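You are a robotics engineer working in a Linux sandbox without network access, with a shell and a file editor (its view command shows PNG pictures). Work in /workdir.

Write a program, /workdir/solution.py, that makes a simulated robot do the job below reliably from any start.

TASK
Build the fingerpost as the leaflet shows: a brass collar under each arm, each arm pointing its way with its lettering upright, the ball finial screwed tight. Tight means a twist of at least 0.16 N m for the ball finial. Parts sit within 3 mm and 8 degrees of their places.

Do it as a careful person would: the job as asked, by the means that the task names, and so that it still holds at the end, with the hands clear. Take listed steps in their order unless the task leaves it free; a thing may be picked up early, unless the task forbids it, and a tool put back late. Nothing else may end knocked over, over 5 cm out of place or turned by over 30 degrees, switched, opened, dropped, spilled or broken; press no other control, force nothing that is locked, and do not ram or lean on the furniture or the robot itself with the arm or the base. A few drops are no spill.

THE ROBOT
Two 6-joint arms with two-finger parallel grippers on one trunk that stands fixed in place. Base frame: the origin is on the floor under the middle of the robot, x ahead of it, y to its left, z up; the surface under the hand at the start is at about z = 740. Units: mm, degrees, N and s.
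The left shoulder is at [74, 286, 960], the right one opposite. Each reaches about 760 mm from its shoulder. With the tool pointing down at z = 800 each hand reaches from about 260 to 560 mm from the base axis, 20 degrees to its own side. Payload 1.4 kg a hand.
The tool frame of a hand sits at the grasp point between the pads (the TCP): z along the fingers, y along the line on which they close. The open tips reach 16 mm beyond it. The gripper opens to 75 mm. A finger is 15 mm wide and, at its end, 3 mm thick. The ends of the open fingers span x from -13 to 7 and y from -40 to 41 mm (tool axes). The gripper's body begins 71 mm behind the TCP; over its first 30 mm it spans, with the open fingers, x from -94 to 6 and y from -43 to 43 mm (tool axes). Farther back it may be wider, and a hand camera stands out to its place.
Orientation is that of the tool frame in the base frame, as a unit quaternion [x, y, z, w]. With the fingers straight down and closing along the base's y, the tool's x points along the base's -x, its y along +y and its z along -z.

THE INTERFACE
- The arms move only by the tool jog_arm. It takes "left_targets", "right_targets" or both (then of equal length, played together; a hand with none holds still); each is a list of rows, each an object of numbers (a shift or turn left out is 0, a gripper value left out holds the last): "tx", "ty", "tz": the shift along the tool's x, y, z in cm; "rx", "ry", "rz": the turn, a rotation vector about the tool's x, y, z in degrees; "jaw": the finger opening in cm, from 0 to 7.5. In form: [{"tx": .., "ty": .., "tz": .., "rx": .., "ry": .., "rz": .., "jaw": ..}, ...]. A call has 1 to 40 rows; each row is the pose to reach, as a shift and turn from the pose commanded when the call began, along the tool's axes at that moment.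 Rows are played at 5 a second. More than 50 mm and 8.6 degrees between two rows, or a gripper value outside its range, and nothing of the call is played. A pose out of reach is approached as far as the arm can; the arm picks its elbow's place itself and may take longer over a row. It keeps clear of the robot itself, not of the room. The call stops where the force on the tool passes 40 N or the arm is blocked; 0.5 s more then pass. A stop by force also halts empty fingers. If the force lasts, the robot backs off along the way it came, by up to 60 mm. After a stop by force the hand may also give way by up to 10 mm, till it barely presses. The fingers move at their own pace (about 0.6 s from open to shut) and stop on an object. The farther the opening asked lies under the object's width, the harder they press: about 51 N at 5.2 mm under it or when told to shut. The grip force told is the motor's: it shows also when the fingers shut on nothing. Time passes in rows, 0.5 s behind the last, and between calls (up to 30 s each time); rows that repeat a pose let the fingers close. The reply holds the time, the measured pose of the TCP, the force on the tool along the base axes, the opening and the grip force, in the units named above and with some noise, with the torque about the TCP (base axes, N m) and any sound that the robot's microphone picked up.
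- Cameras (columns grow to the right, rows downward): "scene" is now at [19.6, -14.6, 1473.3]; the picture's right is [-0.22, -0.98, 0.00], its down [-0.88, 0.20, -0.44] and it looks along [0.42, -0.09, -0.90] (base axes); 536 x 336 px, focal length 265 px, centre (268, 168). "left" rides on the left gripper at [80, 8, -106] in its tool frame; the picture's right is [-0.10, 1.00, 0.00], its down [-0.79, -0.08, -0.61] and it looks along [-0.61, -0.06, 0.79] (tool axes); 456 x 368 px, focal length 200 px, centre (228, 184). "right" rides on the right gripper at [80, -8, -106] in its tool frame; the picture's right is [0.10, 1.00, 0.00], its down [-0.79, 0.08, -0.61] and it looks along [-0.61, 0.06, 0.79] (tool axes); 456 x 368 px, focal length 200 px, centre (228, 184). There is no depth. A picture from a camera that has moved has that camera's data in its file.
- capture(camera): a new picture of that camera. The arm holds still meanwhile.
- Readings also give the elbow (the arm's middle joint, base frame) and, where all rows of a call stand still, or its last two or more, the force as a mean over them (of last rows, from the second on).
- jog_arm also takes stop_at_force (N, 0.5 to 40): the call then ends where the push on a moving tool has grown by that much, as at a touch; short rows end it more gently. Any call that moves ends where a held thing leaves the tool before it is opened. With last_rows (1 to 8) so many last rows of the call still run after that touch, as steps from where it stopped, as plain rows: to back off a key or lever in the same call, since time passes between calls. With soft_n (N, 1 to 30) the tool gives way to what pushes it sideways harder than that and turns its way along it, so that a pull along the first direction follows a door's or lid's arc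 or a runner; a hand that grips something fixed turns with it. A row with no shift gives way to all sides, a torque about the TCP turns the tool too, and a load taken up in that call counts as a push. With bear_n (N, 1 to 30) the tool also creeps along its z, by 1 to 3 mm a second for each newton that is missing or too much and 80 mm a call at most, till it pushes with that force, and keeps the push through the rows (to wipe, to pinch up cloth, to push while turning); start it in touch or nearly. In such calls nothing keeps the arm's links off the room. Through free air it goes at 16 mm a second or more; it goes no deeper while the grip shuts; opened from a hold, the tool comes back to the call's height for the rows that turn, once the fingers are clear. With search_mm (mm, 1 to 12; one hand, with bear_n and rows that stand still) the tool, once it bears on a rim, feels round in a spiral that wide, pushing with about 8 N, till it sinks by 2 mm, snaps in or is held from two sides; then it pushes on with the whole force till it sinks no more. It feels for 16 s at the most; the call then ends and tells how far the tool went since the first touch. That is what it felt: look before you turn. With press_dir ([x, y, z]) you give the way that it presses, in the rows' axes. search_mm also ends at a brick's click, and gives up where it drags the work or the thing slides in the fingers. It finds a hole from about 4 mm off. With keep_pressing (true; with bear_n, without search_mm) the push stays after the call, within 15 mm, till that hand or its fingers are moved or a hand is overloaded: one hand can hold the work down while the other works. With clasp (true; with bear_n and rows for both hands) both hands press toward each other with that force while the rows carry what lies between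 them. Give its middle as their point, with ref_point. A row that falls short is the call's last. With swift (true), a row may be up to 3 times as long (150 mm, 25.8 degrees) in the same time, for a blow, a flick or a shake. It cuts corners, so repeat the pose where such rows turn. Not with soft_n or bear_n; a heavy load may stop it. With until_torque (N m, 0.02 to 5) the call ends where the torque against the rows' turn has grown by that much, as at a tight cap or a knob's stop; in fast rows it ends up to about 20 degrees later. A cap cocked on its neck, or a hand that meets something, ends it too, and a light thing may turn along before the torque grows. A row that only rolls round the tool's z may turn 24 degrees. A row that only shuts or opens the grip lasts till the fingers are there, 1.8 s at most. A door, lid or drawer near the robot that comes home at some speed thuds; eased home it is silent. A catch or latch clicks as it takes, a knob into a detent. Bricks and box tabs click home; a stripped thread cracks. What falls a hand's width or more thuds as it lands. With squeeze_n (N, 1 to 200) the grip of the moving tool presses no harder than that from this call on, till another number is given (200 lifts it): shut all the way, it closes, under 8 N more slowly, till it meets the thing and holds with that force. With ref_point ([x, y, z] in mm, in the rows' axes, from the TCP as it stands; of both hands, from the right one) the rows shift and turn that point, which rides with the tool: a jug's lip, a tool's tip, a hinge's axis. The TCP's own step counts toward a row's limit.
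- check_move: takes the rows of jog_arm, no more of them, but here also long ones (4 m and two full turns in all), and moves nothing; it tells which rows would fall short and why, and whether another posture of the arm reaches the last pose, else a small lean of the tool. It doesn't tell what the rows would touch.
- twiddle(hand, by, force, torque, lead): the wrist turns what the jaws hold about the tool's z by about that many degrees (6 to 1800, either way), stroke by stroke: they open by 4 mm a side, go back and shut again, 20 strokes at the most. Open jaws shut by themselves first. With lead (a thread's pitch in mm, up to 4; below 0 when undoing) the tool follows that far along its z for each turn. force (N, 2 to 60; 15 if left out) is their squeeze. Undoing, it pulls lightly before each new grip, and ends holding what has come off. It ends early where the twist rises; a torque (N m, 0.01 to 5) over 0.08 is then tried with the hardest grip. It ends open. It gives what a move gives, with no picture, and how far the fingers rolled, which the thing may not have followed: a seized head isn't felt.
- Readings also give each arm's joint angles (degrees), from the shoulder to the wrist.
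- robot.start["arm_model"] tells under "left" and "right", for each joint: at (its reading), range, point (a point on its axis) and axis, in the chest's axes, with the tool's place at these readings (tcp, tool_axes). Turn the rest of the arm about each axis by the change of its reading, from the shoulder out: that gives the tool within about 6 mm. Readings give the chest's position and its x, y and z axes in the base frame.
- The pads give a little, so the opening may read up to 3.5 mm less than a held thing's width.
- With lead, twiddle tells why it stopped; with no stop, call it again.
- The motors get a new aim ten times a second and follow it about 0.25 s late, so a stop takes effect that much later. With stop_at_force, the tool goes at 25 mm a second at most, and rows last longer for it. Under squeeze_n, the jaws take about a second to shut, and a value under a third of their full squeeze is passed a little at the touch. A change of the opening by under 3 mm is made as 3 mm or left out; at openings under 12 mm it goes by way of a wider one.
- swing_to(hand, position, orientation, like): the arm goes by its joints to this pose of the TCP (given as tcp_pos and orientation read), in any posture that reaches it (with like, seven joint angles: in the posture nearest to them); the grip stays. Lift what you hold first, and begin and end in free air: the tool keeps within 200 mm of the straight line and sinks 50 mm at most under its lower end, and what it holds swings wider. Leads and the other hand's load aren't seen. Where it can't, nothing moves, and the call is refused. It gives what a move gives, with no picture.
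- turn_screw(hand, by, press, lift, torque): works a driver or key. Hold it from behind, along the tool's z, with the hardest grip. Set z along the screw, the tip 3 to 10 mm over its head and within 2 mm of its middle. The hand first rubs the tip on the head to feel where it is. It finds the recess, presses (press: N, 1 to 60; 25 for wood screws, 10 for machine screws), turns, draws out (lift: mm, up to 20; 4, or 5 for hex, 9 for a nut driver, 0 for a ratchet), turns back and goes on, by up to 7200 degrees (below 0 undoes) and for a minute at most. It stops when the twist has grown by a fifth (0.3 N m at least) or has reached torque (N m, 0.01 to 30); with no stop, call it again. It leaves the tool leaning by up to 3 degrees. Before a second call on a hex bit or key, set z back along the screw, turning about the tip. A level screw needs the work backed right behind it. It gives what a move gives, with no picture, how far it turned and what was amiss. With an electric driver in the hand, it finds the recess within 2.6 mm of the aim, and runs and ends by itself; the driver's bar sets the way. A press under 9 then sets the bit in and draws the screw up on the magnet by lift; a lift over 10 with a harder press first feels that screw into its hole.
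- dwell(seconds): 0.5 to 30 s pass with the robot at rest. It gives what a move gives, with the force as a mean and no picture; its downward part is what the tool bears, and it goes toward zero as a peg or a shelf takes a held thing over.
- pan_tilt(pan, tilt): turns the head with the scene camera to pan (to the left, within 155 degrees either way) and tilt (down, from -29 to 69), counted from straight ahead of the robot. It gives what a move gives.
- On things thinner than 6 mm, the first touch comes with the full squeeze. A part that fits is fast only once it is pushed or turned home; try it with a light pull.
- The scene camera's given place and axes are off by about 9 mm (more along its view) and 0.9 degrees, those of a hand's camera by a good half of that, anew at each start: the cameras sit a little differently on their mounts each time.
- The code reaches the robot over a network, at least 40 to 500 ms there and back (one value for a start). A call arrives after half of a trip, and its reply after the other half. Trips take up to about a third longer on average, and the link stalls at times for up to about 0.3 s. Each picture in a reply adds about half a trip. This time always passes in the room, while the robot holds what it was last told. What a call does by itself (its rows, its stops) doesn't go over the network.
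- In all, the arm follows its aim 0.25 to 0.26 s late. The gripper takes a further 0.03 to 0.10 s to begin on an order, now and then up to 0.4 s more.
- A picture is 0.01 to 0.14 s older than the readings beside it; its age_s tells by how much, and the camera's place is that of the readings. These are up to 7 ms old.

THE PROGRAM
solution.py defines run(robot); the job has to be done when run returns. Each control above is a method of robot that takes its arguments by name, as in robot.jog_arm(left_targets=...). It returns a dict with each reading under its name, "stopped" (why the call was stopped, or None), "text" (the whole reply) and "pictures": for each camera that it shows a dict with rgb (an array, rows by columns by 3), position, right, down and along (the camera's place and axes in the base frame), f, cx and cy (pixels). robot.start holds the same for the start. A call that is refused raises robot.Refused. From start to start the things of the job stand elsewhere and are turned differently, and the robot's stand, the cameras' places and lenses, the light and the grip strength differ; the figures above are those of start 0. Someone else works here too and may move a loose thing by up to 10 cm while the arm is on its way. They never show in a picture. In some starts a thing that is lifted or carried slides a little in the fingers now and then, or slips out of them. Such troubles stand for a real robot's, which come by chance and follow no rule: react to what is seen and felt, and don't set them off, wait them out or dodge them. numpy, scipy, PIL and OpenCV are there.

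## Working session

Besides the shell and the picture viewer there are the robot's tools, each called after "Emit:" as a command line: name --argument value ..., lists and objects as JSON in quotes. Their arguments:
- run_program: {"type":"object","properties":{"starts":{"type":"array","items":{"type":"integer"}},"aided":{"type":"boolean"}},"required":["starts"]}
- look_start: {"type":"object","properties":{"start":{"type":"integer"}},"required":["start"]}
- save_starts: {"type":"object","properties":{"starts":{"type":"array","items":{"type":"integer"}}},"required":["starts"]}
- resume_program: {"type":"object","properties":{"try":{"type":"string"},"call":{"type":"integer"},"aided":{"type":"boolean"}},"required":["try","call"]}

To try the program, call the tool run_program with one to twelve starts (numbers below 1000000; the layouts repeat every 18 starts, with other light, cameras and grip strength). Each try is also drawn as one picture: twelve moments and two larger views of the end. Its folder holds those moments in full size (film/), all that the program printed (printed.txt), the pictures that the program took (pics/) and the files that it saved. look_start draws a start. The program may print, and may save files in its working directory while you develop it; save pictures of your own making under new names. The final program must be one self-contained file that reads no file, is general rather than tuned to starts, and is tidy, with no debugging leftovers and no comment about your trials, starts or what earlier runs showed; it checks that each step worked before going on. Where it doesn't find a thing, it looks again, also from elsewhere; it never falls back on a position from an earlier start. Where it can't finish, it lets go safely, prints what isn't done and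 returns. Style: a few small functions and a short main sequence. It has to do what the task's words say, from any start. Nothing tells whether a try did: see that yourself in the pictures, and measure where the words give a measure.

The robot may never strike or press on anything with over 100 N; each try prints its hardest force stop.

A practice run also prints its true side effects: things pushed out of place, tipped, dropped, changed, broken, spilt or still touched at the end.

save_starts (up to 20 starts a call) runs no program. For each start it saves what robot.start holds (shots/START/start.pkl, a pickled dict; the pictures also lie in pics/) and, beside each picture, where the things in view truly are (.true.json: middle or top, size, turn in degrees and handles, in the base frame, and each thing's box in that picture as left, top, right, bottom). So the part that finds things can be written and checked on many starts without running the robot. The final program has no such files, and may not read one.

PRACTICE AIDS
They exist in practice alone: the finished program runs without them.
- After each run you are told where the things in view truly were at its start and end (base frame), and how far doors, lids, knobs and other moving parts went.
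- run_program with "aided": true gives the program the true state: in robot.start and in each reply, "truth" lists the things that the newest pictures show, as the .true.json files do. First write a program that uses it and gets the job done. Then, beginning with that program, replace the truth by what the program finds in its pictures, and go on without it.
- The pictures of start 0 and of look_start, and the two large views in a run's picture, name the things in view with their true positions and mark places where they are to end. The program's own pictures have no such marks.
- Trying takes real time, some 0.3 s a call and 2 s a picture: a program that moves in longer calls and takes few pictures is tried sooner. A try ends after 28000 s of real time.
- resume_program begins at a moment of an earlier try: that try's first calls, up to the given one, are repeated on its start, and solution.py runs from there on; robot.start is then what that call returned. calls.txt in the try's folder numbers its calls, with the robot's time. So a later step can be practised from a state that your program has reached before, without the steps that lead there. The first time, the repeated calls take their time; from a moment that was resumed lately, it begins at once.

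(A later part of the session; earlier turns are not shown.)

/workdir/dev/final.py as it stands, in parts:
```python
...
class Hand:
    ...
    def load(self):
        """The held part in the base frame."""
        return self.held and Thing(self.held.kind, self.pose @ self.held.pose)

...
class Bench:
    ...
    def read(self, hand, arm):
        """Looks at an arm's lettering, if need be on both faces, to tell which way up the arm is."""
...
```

View /workdir/dev/m0.png

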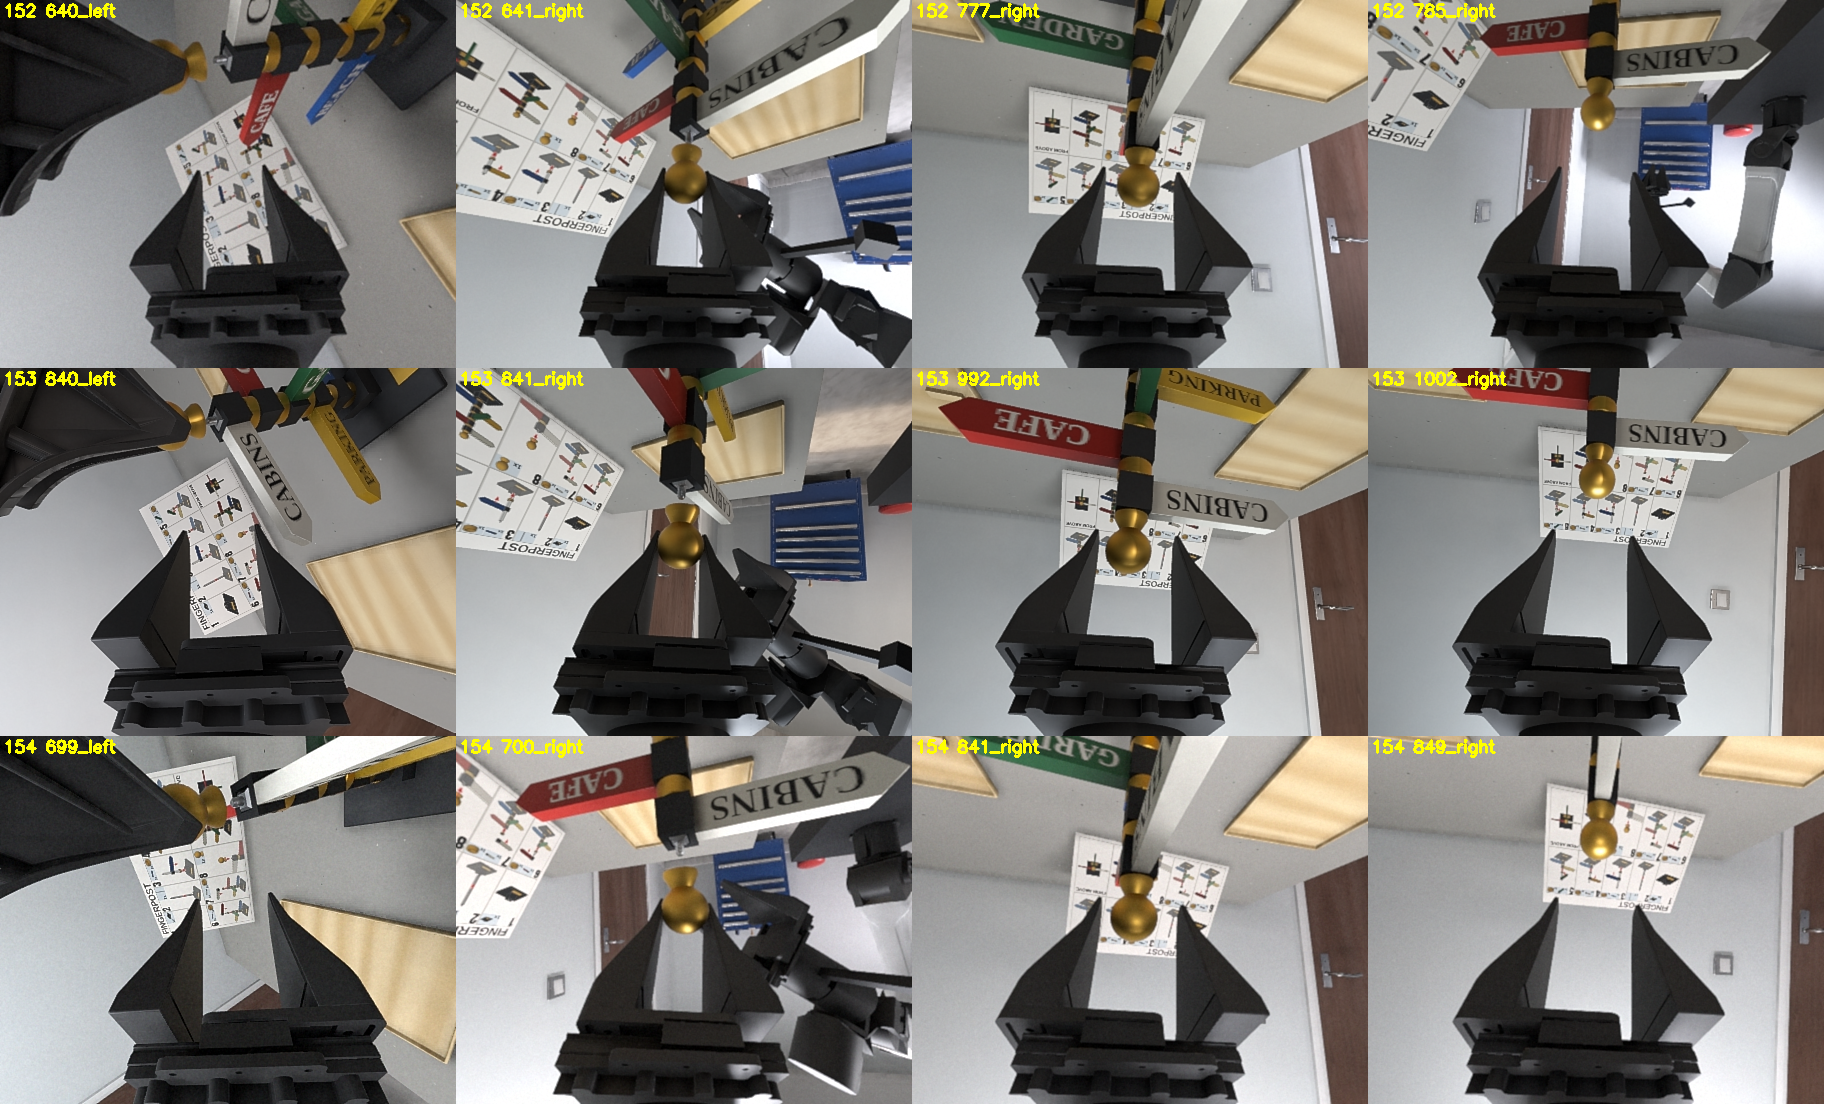

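```bash
cd /workdir/dev; cat > t91.py <<'E'
import cv2,json,glob,sys,numpy as np
H={'blue':809,'yellow':847,'green':885,'red':923,'white':960}
def colour(im,c):
    h=cv2.cvtColor(im,cv2.COLOR_BGR2HSV).astype(int); hh,s,v=h[...,0],h[...,1],h[...,2]
    return {'blue':(abs(hh-108)<10)&(s>140)&(v>40),'yellow':(abs(hh-23)<6)&(s>190)&(v>60),'green':(abs(hh-72)<16)&(s>100)&(v>25),
            'red':((hh<6)|(hh>172))&(s>140)&(v>50),'white':(s<45)&(v>90)}[c]
def warp(im,j,z,d,foot,k=2.0):
    p=np.array(j['position']); r,dn,al=(np.array(j[n]) for n in('right','down','along'))
    n=np.array([-d[1],d[0],0]); mid=np.array([*foot,z])+d*68
    if (p-mid)@n<0: n=-n
    right=np.cross([0,0,1],n)
    u,v=np.meshgrid(np.arange(-80,80,1/k),np.arange(-32,32,1/k))
    P=mid+n*5+u[...,None]*right-v[...,None]*np.array([0,0,1.])-p
    w=P@al
    if w.min()<20: return None,0
    x=j['cx']+j['f']*(P@r)/w; y=j['cy']+j['f']*(P@dn)/w
    out=cv2.remap(im,np.float32(x),np.float32(y),cv2.INTER_CUBIC)
    dist=np.linalg.norm(p-mid)
    return out,((p-mid)@n/dist)**0.7*min(1,170/dist)
rows=[]
for s in sys.argv[1:]:
    R='/workdir/runs/046_start%s/pics/'%s
    fs=sorted((f for f in glob.glob(R+'*.png') if 'scene' not in f and '/000_' not in f),key=lambda x:int(x.split('/')[-1].split('_')[0]))
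    P=[(f,cv2.imread(f),json.load(open(f[:-4]+'.json'))) for f in fs]
    # the post's place: where the right hand stood at the finial
    foot=(386,0)
    row=[]
    for c,z in H.items():
        best=(0,None,None)
        for f,im,j in (P[-4:] if c=='white' else P[len(P)//5:]):
            for d in ([1,0,0],[0,1,0],[-1,0,0],[0,-1,0]):
                o,q=warp(im,j,z,np.array(d,float),foot)
                if o is None: continue
                m=colour(o,c)
                if c=='white':
                    g=cv2.cvtColor(o,cv2.COLOR_BGR2GRAY); m=cv2.morphologyEx(g,cv2.MORPH_BLACKHAT,np.ones((15,15),np.uint8))[30:-30,60:-60]>50
                    sc=m.mean()*q*(o.sum(2)>0).mean()
                else: sc=min(m.mean(),0.2)*q
                if sc>best[0]: best=(sc,o,f.split('/')[-1][:-4])
        o=best[1].copy() if best[1] is not None else np.zeros((128,320,3),np.uint8)
        cv2.putText(o,'%s %s %s'%(s,c,best[2]),(3,12),0,0.42,(0,255,255),1); row.append(o)
    rows.append(np.hstack(row))
cv2.imwrite('m1.png',np.vstack(rows))
E
python t91.py 144 145 152 153 154 155 156 157 158 159 160 161
```

```text
(no output)
```

View /workdir/dev/m1.png

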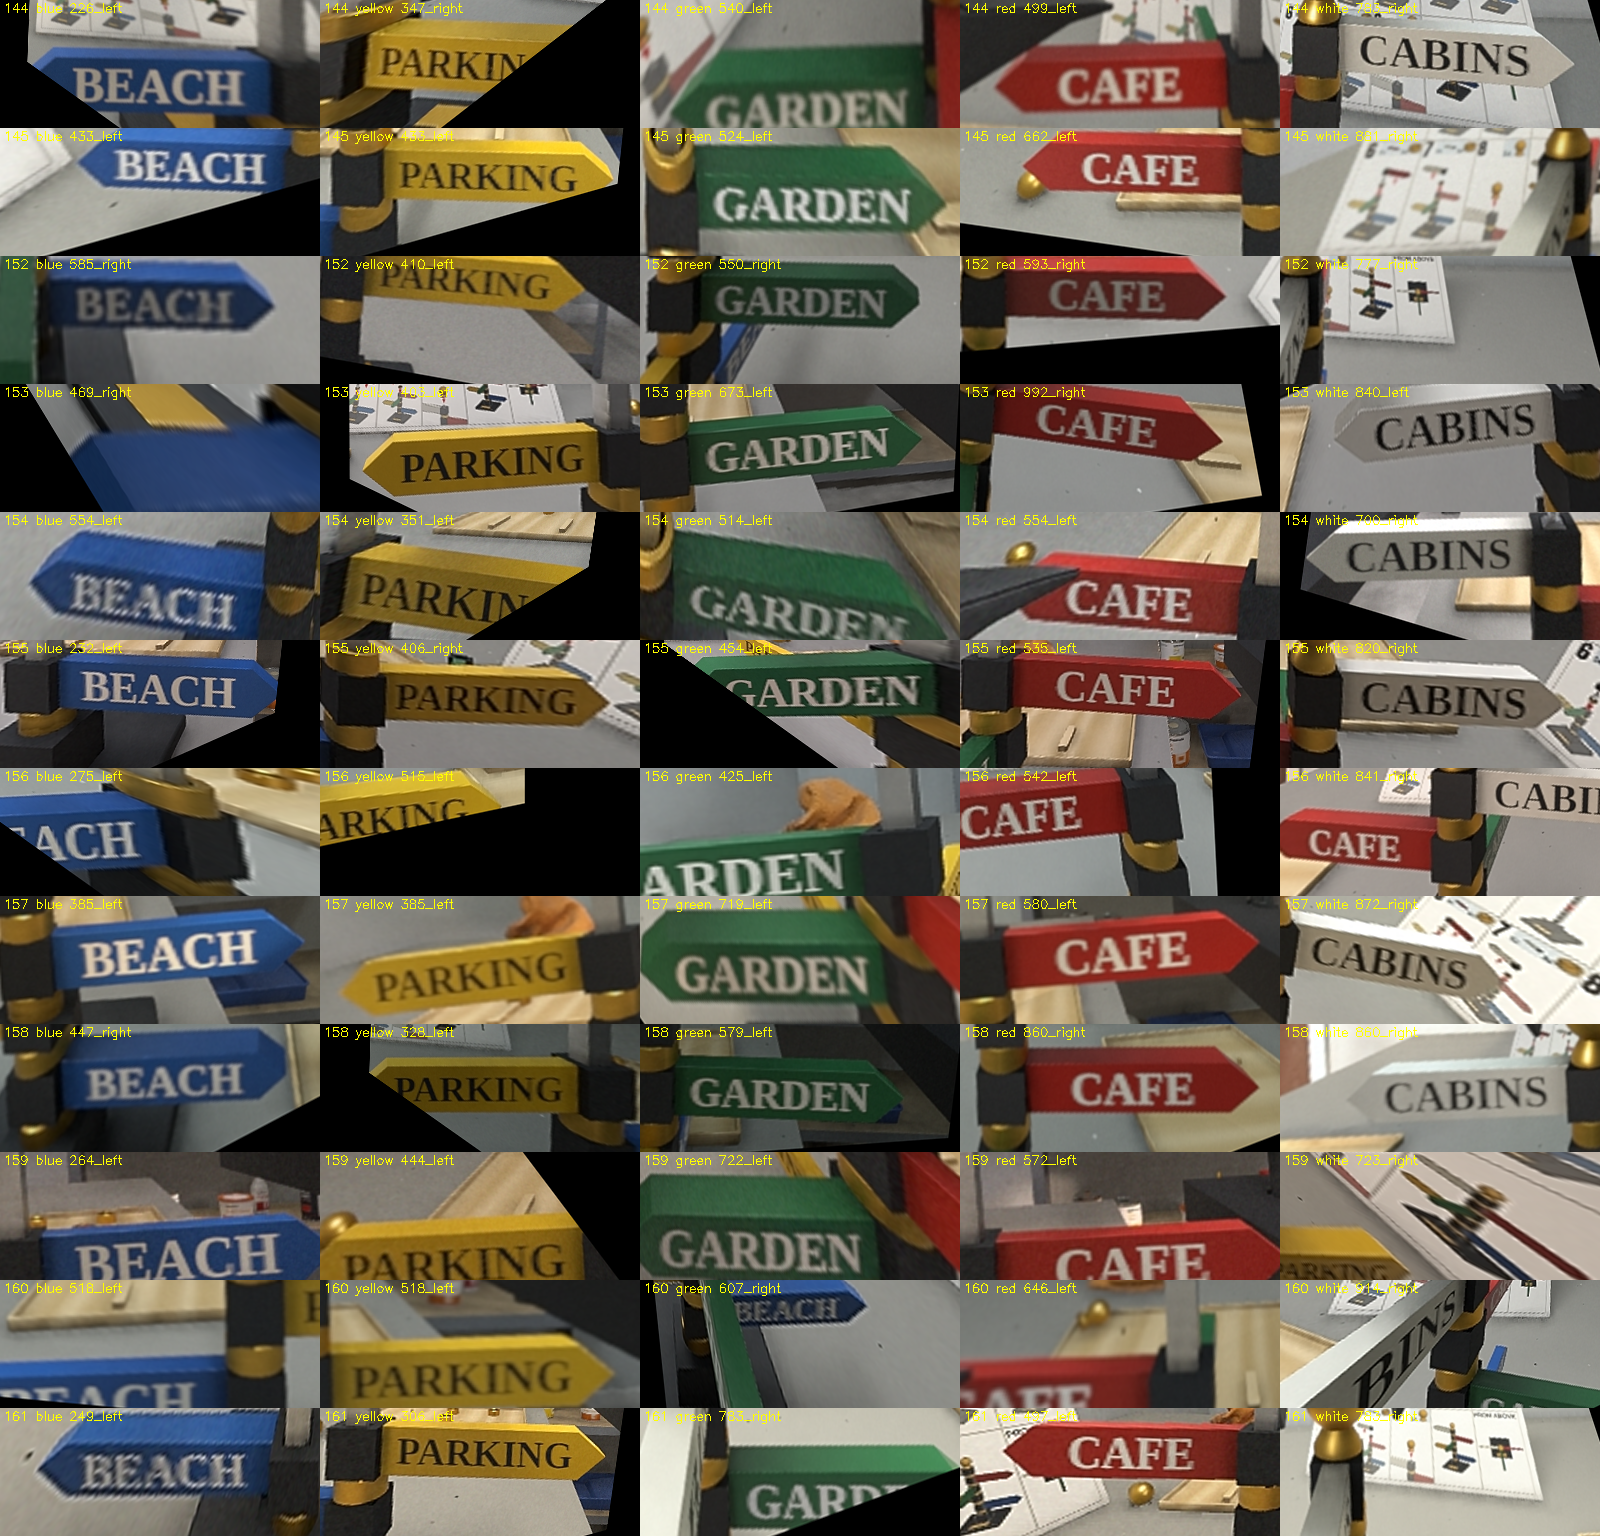

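```bash
cd /workdir/dev; cat > t92.py <<'E'
import cv2,json,glob,sys,numpy as np
def pics(s):
    R='/workdir/runs/046_start%s/pics/'%s
    return sorted((f for f in glob.glob(R+'*.png') if 'scene' not in f and '/000_' not in f),key=lambda x:int(x.split('/')[-1].split('_')[0]))
def level(f,aim,s):
    im=cv2.imread(f); j=json.load(open(f[:-4]+'.json'))
    p=np.array(j['position']); r,dn,al=(np.array(j[n]) for n in('right','down','along'))
    a=np.array(aim,float)-p; d=np.linalg.norm(a); a/=d; R=np.cross(a,[0,0,1]); R/=np.linalg.norm(R); D=np.cross(a,R)
    u,v=np.meshgrid(np.arange(-200,200)/1.5,np.arange(-130,130)/1.5)
    P=a*d+u[...,None]*R+v[...,None]*D; w=np.maximum(P@al,1e-3)
    o=cv2.remap(im,np.float32(j['cx']+j['f']*(P@r)/w),np.float32(j['cy']+j['f']*(P@dn)/w),cv2.INTER_CUBIC)
    cv2.putText(o,'%s %s'%(s,f.split('/')[-1][:-4]),(3,14),0,0.5,(0,255,255),1); return o
num=lambda f:int(f.split('/')[-1].split('_')[0])
rows=[]
for s,z,sel in (('145',950,lambda P:P[-4:]),('159',950,lambda P:P[-4:]),('161',950,lambda P:P[-4:]),('160',900,lambda P:P[-4:]),('153',830,lambda P:[f for f in P if 380<num(f)<=469][-4:])):
    rows.append(np.hstack([level(f,(386,0,z),s) for f in sel(pics(s))]))
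cv2.imwrite('m2.png',np.vstack(rows))
E
python t92.py
```

```text
(no output)
```

View /workdir/dev/m2.png

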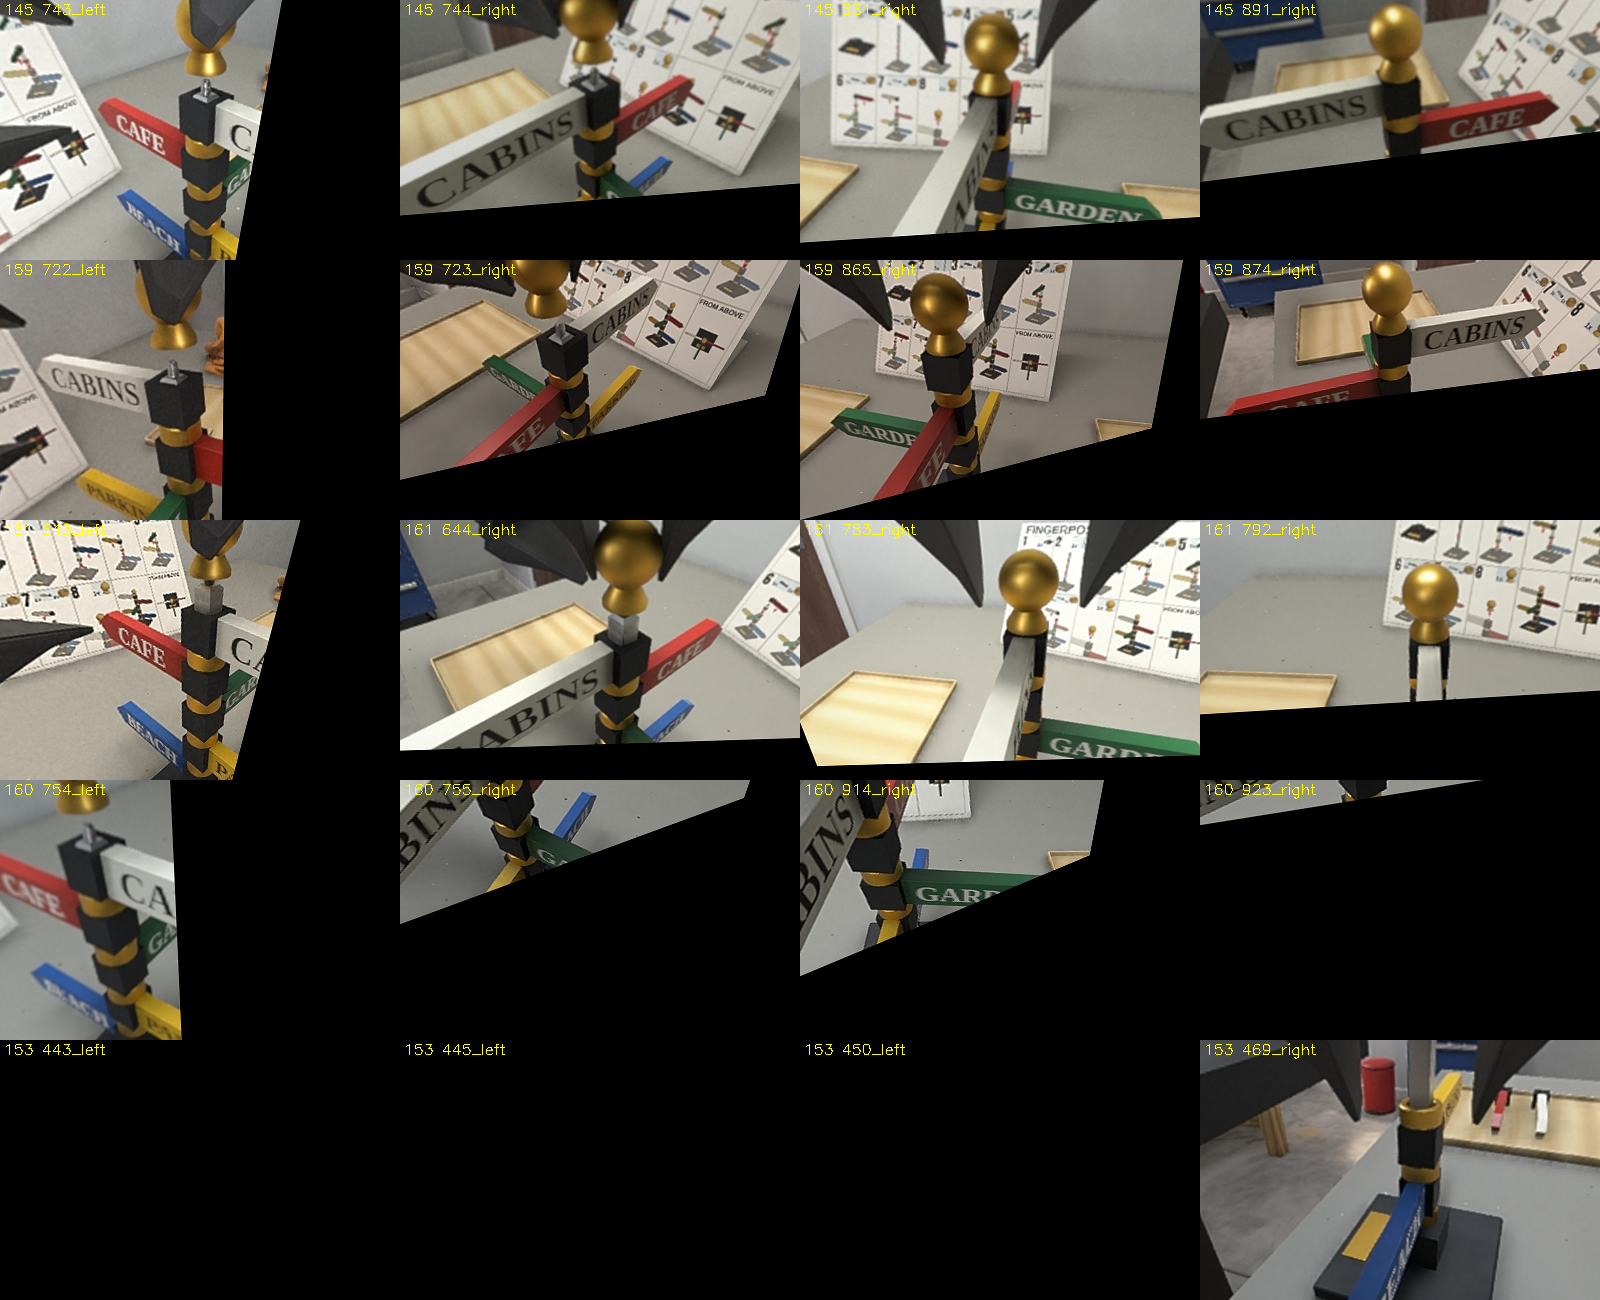

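```bash
cd /workdir/dev; cat > t93.py <<'E'
exec(open('t92.py').read().split('rows=[]')[0])
c=[]
for f in pics('153'):
    if num(f)<250: continue
    j=json.load(open(f[:-4]+'.json')); p=np.array(j['position']); a=np.array([386,-60,809.])-p; d=np.linalg.norm(a)
    r,dn,al=(np.array(j[n]) for n in('right','down','along')); w=a@al
    if w>20 and abs(a@r/w)<1.0 and abs(a@dn/w)<0.85 and d<330: c.append((abs(a[0])/d/d,f))
c.sort(reverse=True); print([(round(q*1e3,1),num(f)) for q,f in c[:12]])
ims=[level(f,(386,-60,809),'153') for q,f in c[:8]]
ims+=[ims[0]*0]*(8-len(ims))
top=np.vstack([np.hstack(ims[:4]),np.hstack(ims[4:])])
e=cv2.imread('/workdir/runs/046_start161/film.png')[600:,:640]; e=cv2.resize(e,(1280,800),interpolation=cv2.INTER_CUBIC)
e=np.hstack([e,np.zeros((800,320,3),np.uint8)])
cv2.imwrite('m3.png',np.vstack([top,e]))
E
python t93.py; cat ../runs/046_start161/printed.txt; cat ../runs/046_start153/printed.txt
```

```text
[(np.float64(3.2), 306), (np.float64(2.6), 403), (np.float64(2.4), 783), (np.float64(2.2), 475), (np.float64(2.2), 594), (np.float64(2.2), 479), (np.float64(1.8), 290), (np.float64(1.7), 549), (np.float64(1.6), 469), (np.float64(0.5), 263), (np.float64(0.4), 673), (np.float64(0.3), 380)]
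The finial is tightened with 0.24 N m.
The fingerpost is built.
fit the blue arm: the lettering of the blue arm cannot be read
fit the green arm: stopped in row 15 (left hand): the held thing left the tool; the commanded pose is now the measured one
screw the finial tight: stopped in row 4 (right hand): the held thing left the tool; the commanded pose is now the measured one
The finial is tightened with 0.29 N m.
The fingerpost is built.
```

View /workdir/dev/m3.png

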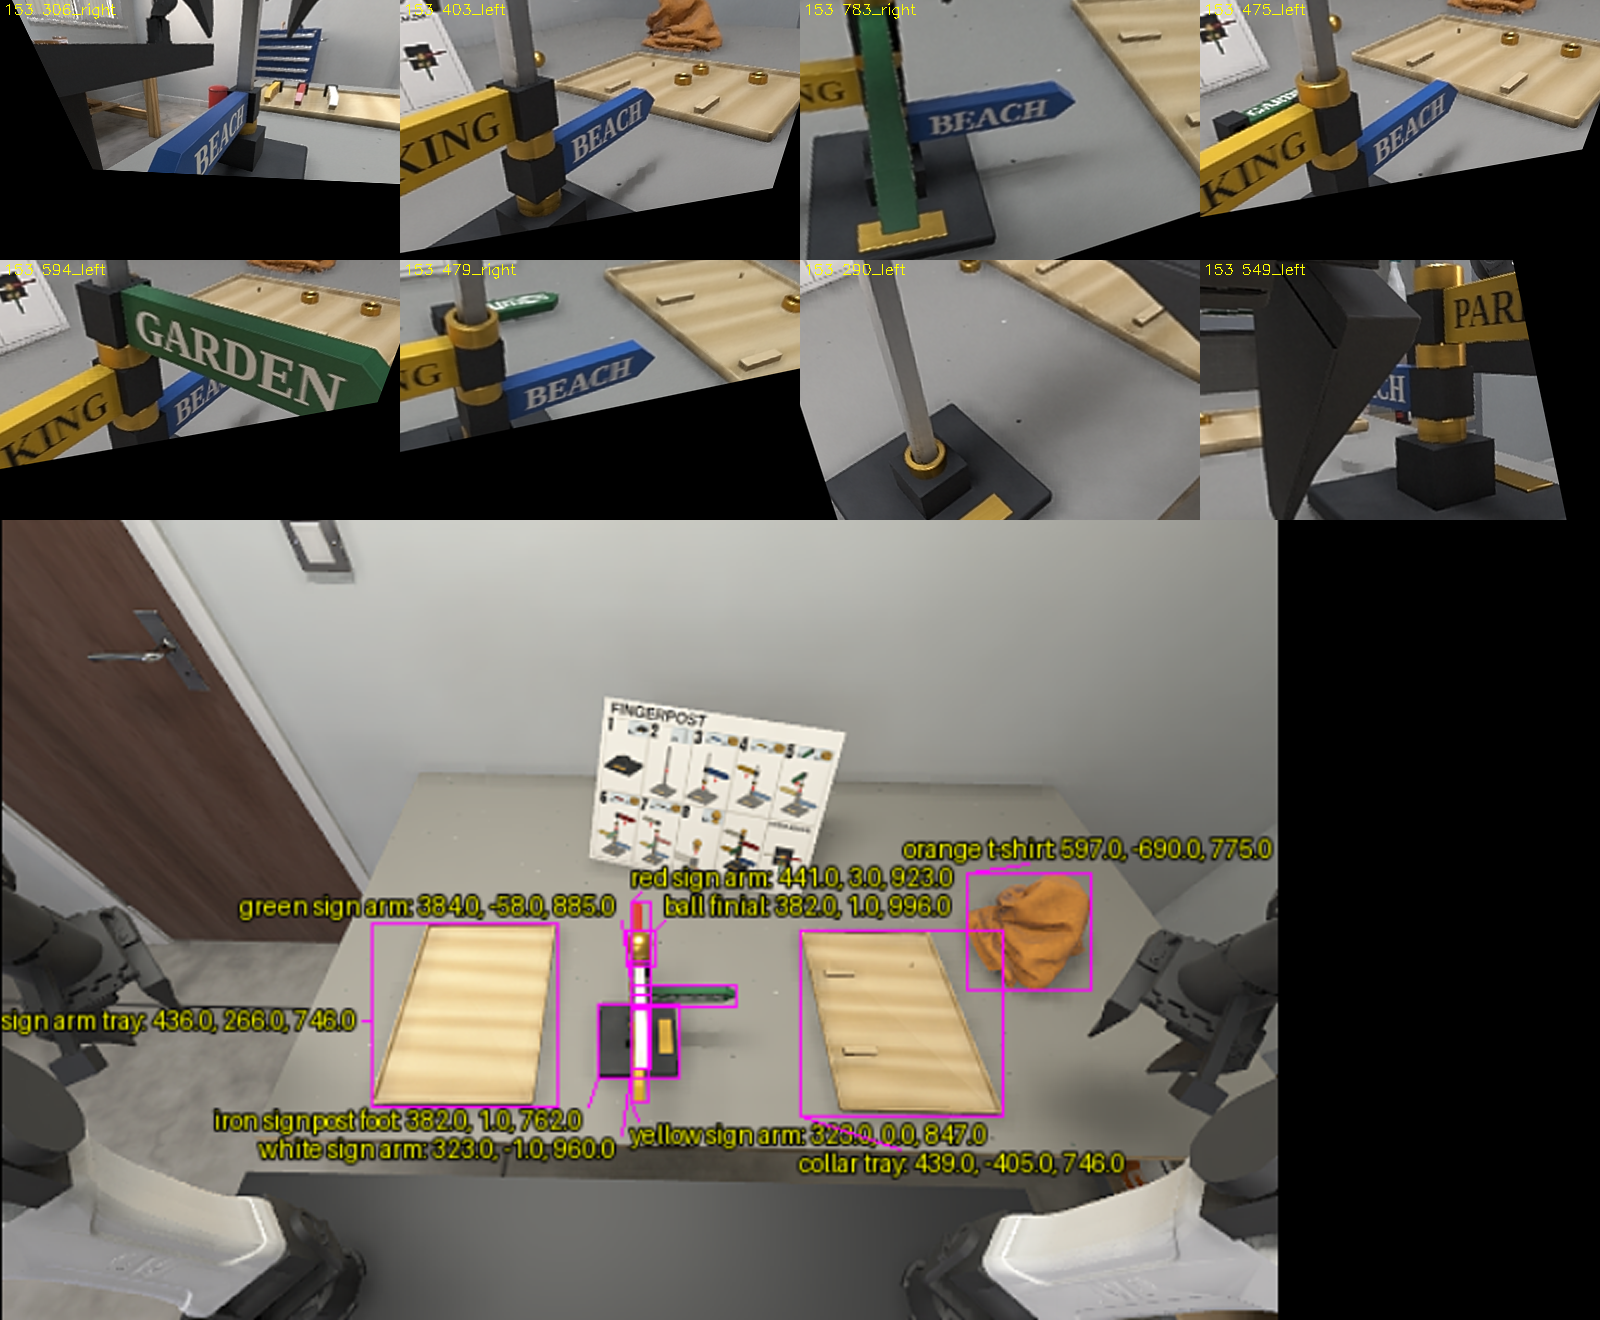

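```bash
cd /workdir/dev; cat > t94.py <<'E'
exec(open('t92.py').read().split('rows=[]')[0])
s=sys.argv[1]; c=[]
for f in pics(s):
    j=json.load(open(f[:-4]+'.json')); p=np.array(j['position']); a=np.array([383,0,970.])-p; d=np.linalg.norm(a)
    r,dn,al=(np.array(j[n]) for n in('right','down','along')); w=a@al
    if w>20 and abs(a@r/w)<1.0 and abs(a@dn/w)<0.85 and d<260: c.append(f)
print([num(f) for f in c])
ims=[cv2.resize(level(f,(383,0,960),s)[:,100:300],None,fx=1,fy=1) for f in c]
ims+=[ims[0]*0]*(-len(ims)%9)
cv2.imwrite('m4.png',np.vstack([np.hstack(ims[i:i+9]) for i in range(0,len(ims),9)]))
E
python t94.py 161; grep -n "def " ../solution.py | sed -n 60,200p
```

```text
[12, 17, 22, 24, 30, 32, 39, 44, 133, 158, 159, 174, 205, 206, 222, 249, 250, 266, 288, 291, 306, 331, 332, 347, 400, 401, 416, 440, 441, 456, 480, 481, 497, 523, 524, 538, 564, 566, 581, 629, 630, 643, 644, 783, 792]
627:    def pose(self):
631:    def load(self):
635:    def holding_at(self, pose):
639:    def links(self, joints):
642:    def joints_for(self, poses):
645:    def camera(self, joints):
648:    def look(self):
656:    def strain(self, poses):
662:    def gaps(self, joints, things, above=0):
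670:    def jog(self, rows, **options):
680:    def jaw(self, opening, squeeze=200):
683:    def rows(self, path):
689:    def play(self, path):
694:    def path(self, stations, pace=32):
704:    def follow(self, path):
708:    def trace(self, poses):
712:    def move(self, pose, pace=12):
718:    def settle(self, pose, within=1.0, tries=5):
725:    def route(self, end, things, margin):
730:        def reach(start, aim):
754:    def travel(self, pose, things):
770:def refit(view, thing, others, slack):
787:    def __init__(self, robot):
794:    def things(self, hand=None, but=None):
804:    def other(self, hand):
808:    def room(self):
813:    def tray_under(self, point):
817:    def level(self, point):
821:    def park(self, *hands):
827:    def overview(self):
836:    def spot(self, view, kind):
847:    def survey(self):
861:    def vantages(self, hand, point, turns, offsets, things):
875:    def look_at(self, hand, point, distance=100, lean=10, face=0 * Z):
887:    def rivals(self, view, thing):
902:    def confirm(self, hand, first, rivals):
917:    def locate(self, thing):
939:    def read(self, hand, arm):
951:    def find_stud(self, hand, post):
965:    def find(self, kind):
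983:    def expect(self, kind, height, way=0):
988:    def count_in(self):
994:    def follow_foot(self):
1017:def fingertips(views):
1030:def solve_errors(hand, sightings, foot, spread):
1036:    def misfits(values):
1055:def varied(joints, count):
1063:def calibrate(bench, hand, foot, spread):
1089:def get_bearings(bench):
1113:    def __init__(self, kind):
1135:    def fitting(self, poses, openings):
1139:    def add_awkward(self, hands, pose, efforts_at, count=40000):
1163:def efforts(bench, tools, openings, things, level, rise=LIFT):
1186:def stances_for(thing):
1195:def resting_places(bench, thing, count=80):
1214:def taking_costs(bench, thing, grips):
1216:    def efforts_here(tools, openings):
1228:def placing_costs(bench, thing, grips, poses, extra, rise):
1237:def plan(bench, thing, goals, rise):
1262:def free_rise(bench, kind, pose):
1269:def approach(bench, hand, thing, grip):
1287:def pick(bench, hand, thing, grip):
1298:def inspect(hand):
1307:def let_go(hand):
1316:def put(bench, hand, target):
1327:def take(bench, kind, goals, rise=LIFT):
1344:def side_views(bench, hand, point):
1370:def find_socket(bench, view, base, part, point):
1379:def align(bench, hand, base, point):
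1394:def wiggle(depth, radius):
1401:def enter(bench, hand, base, socket, rim):
1430:def fit_on(bench, part):
1443:def sits(bench, part):
1461:def clockwise(pose, ball, angle):
1465:def easiest_arc(hand, ball):
1472:def stroke(hand, arc, start, squeeze):
1485:def screw(hand, ball, seat, idle):
1505:def ease_back(bench, hand, finial):
1520:def place_foot(bench):
1538:def add_part(bench, kind, height, way=0):
1550:def add_finial(bench):
1571:def leaflet():
1582:def free_hands(bench):
1596:def insist(bench, name, step, *arguments):
1613:def withdraw(bench):
1622:def run(robot):
```

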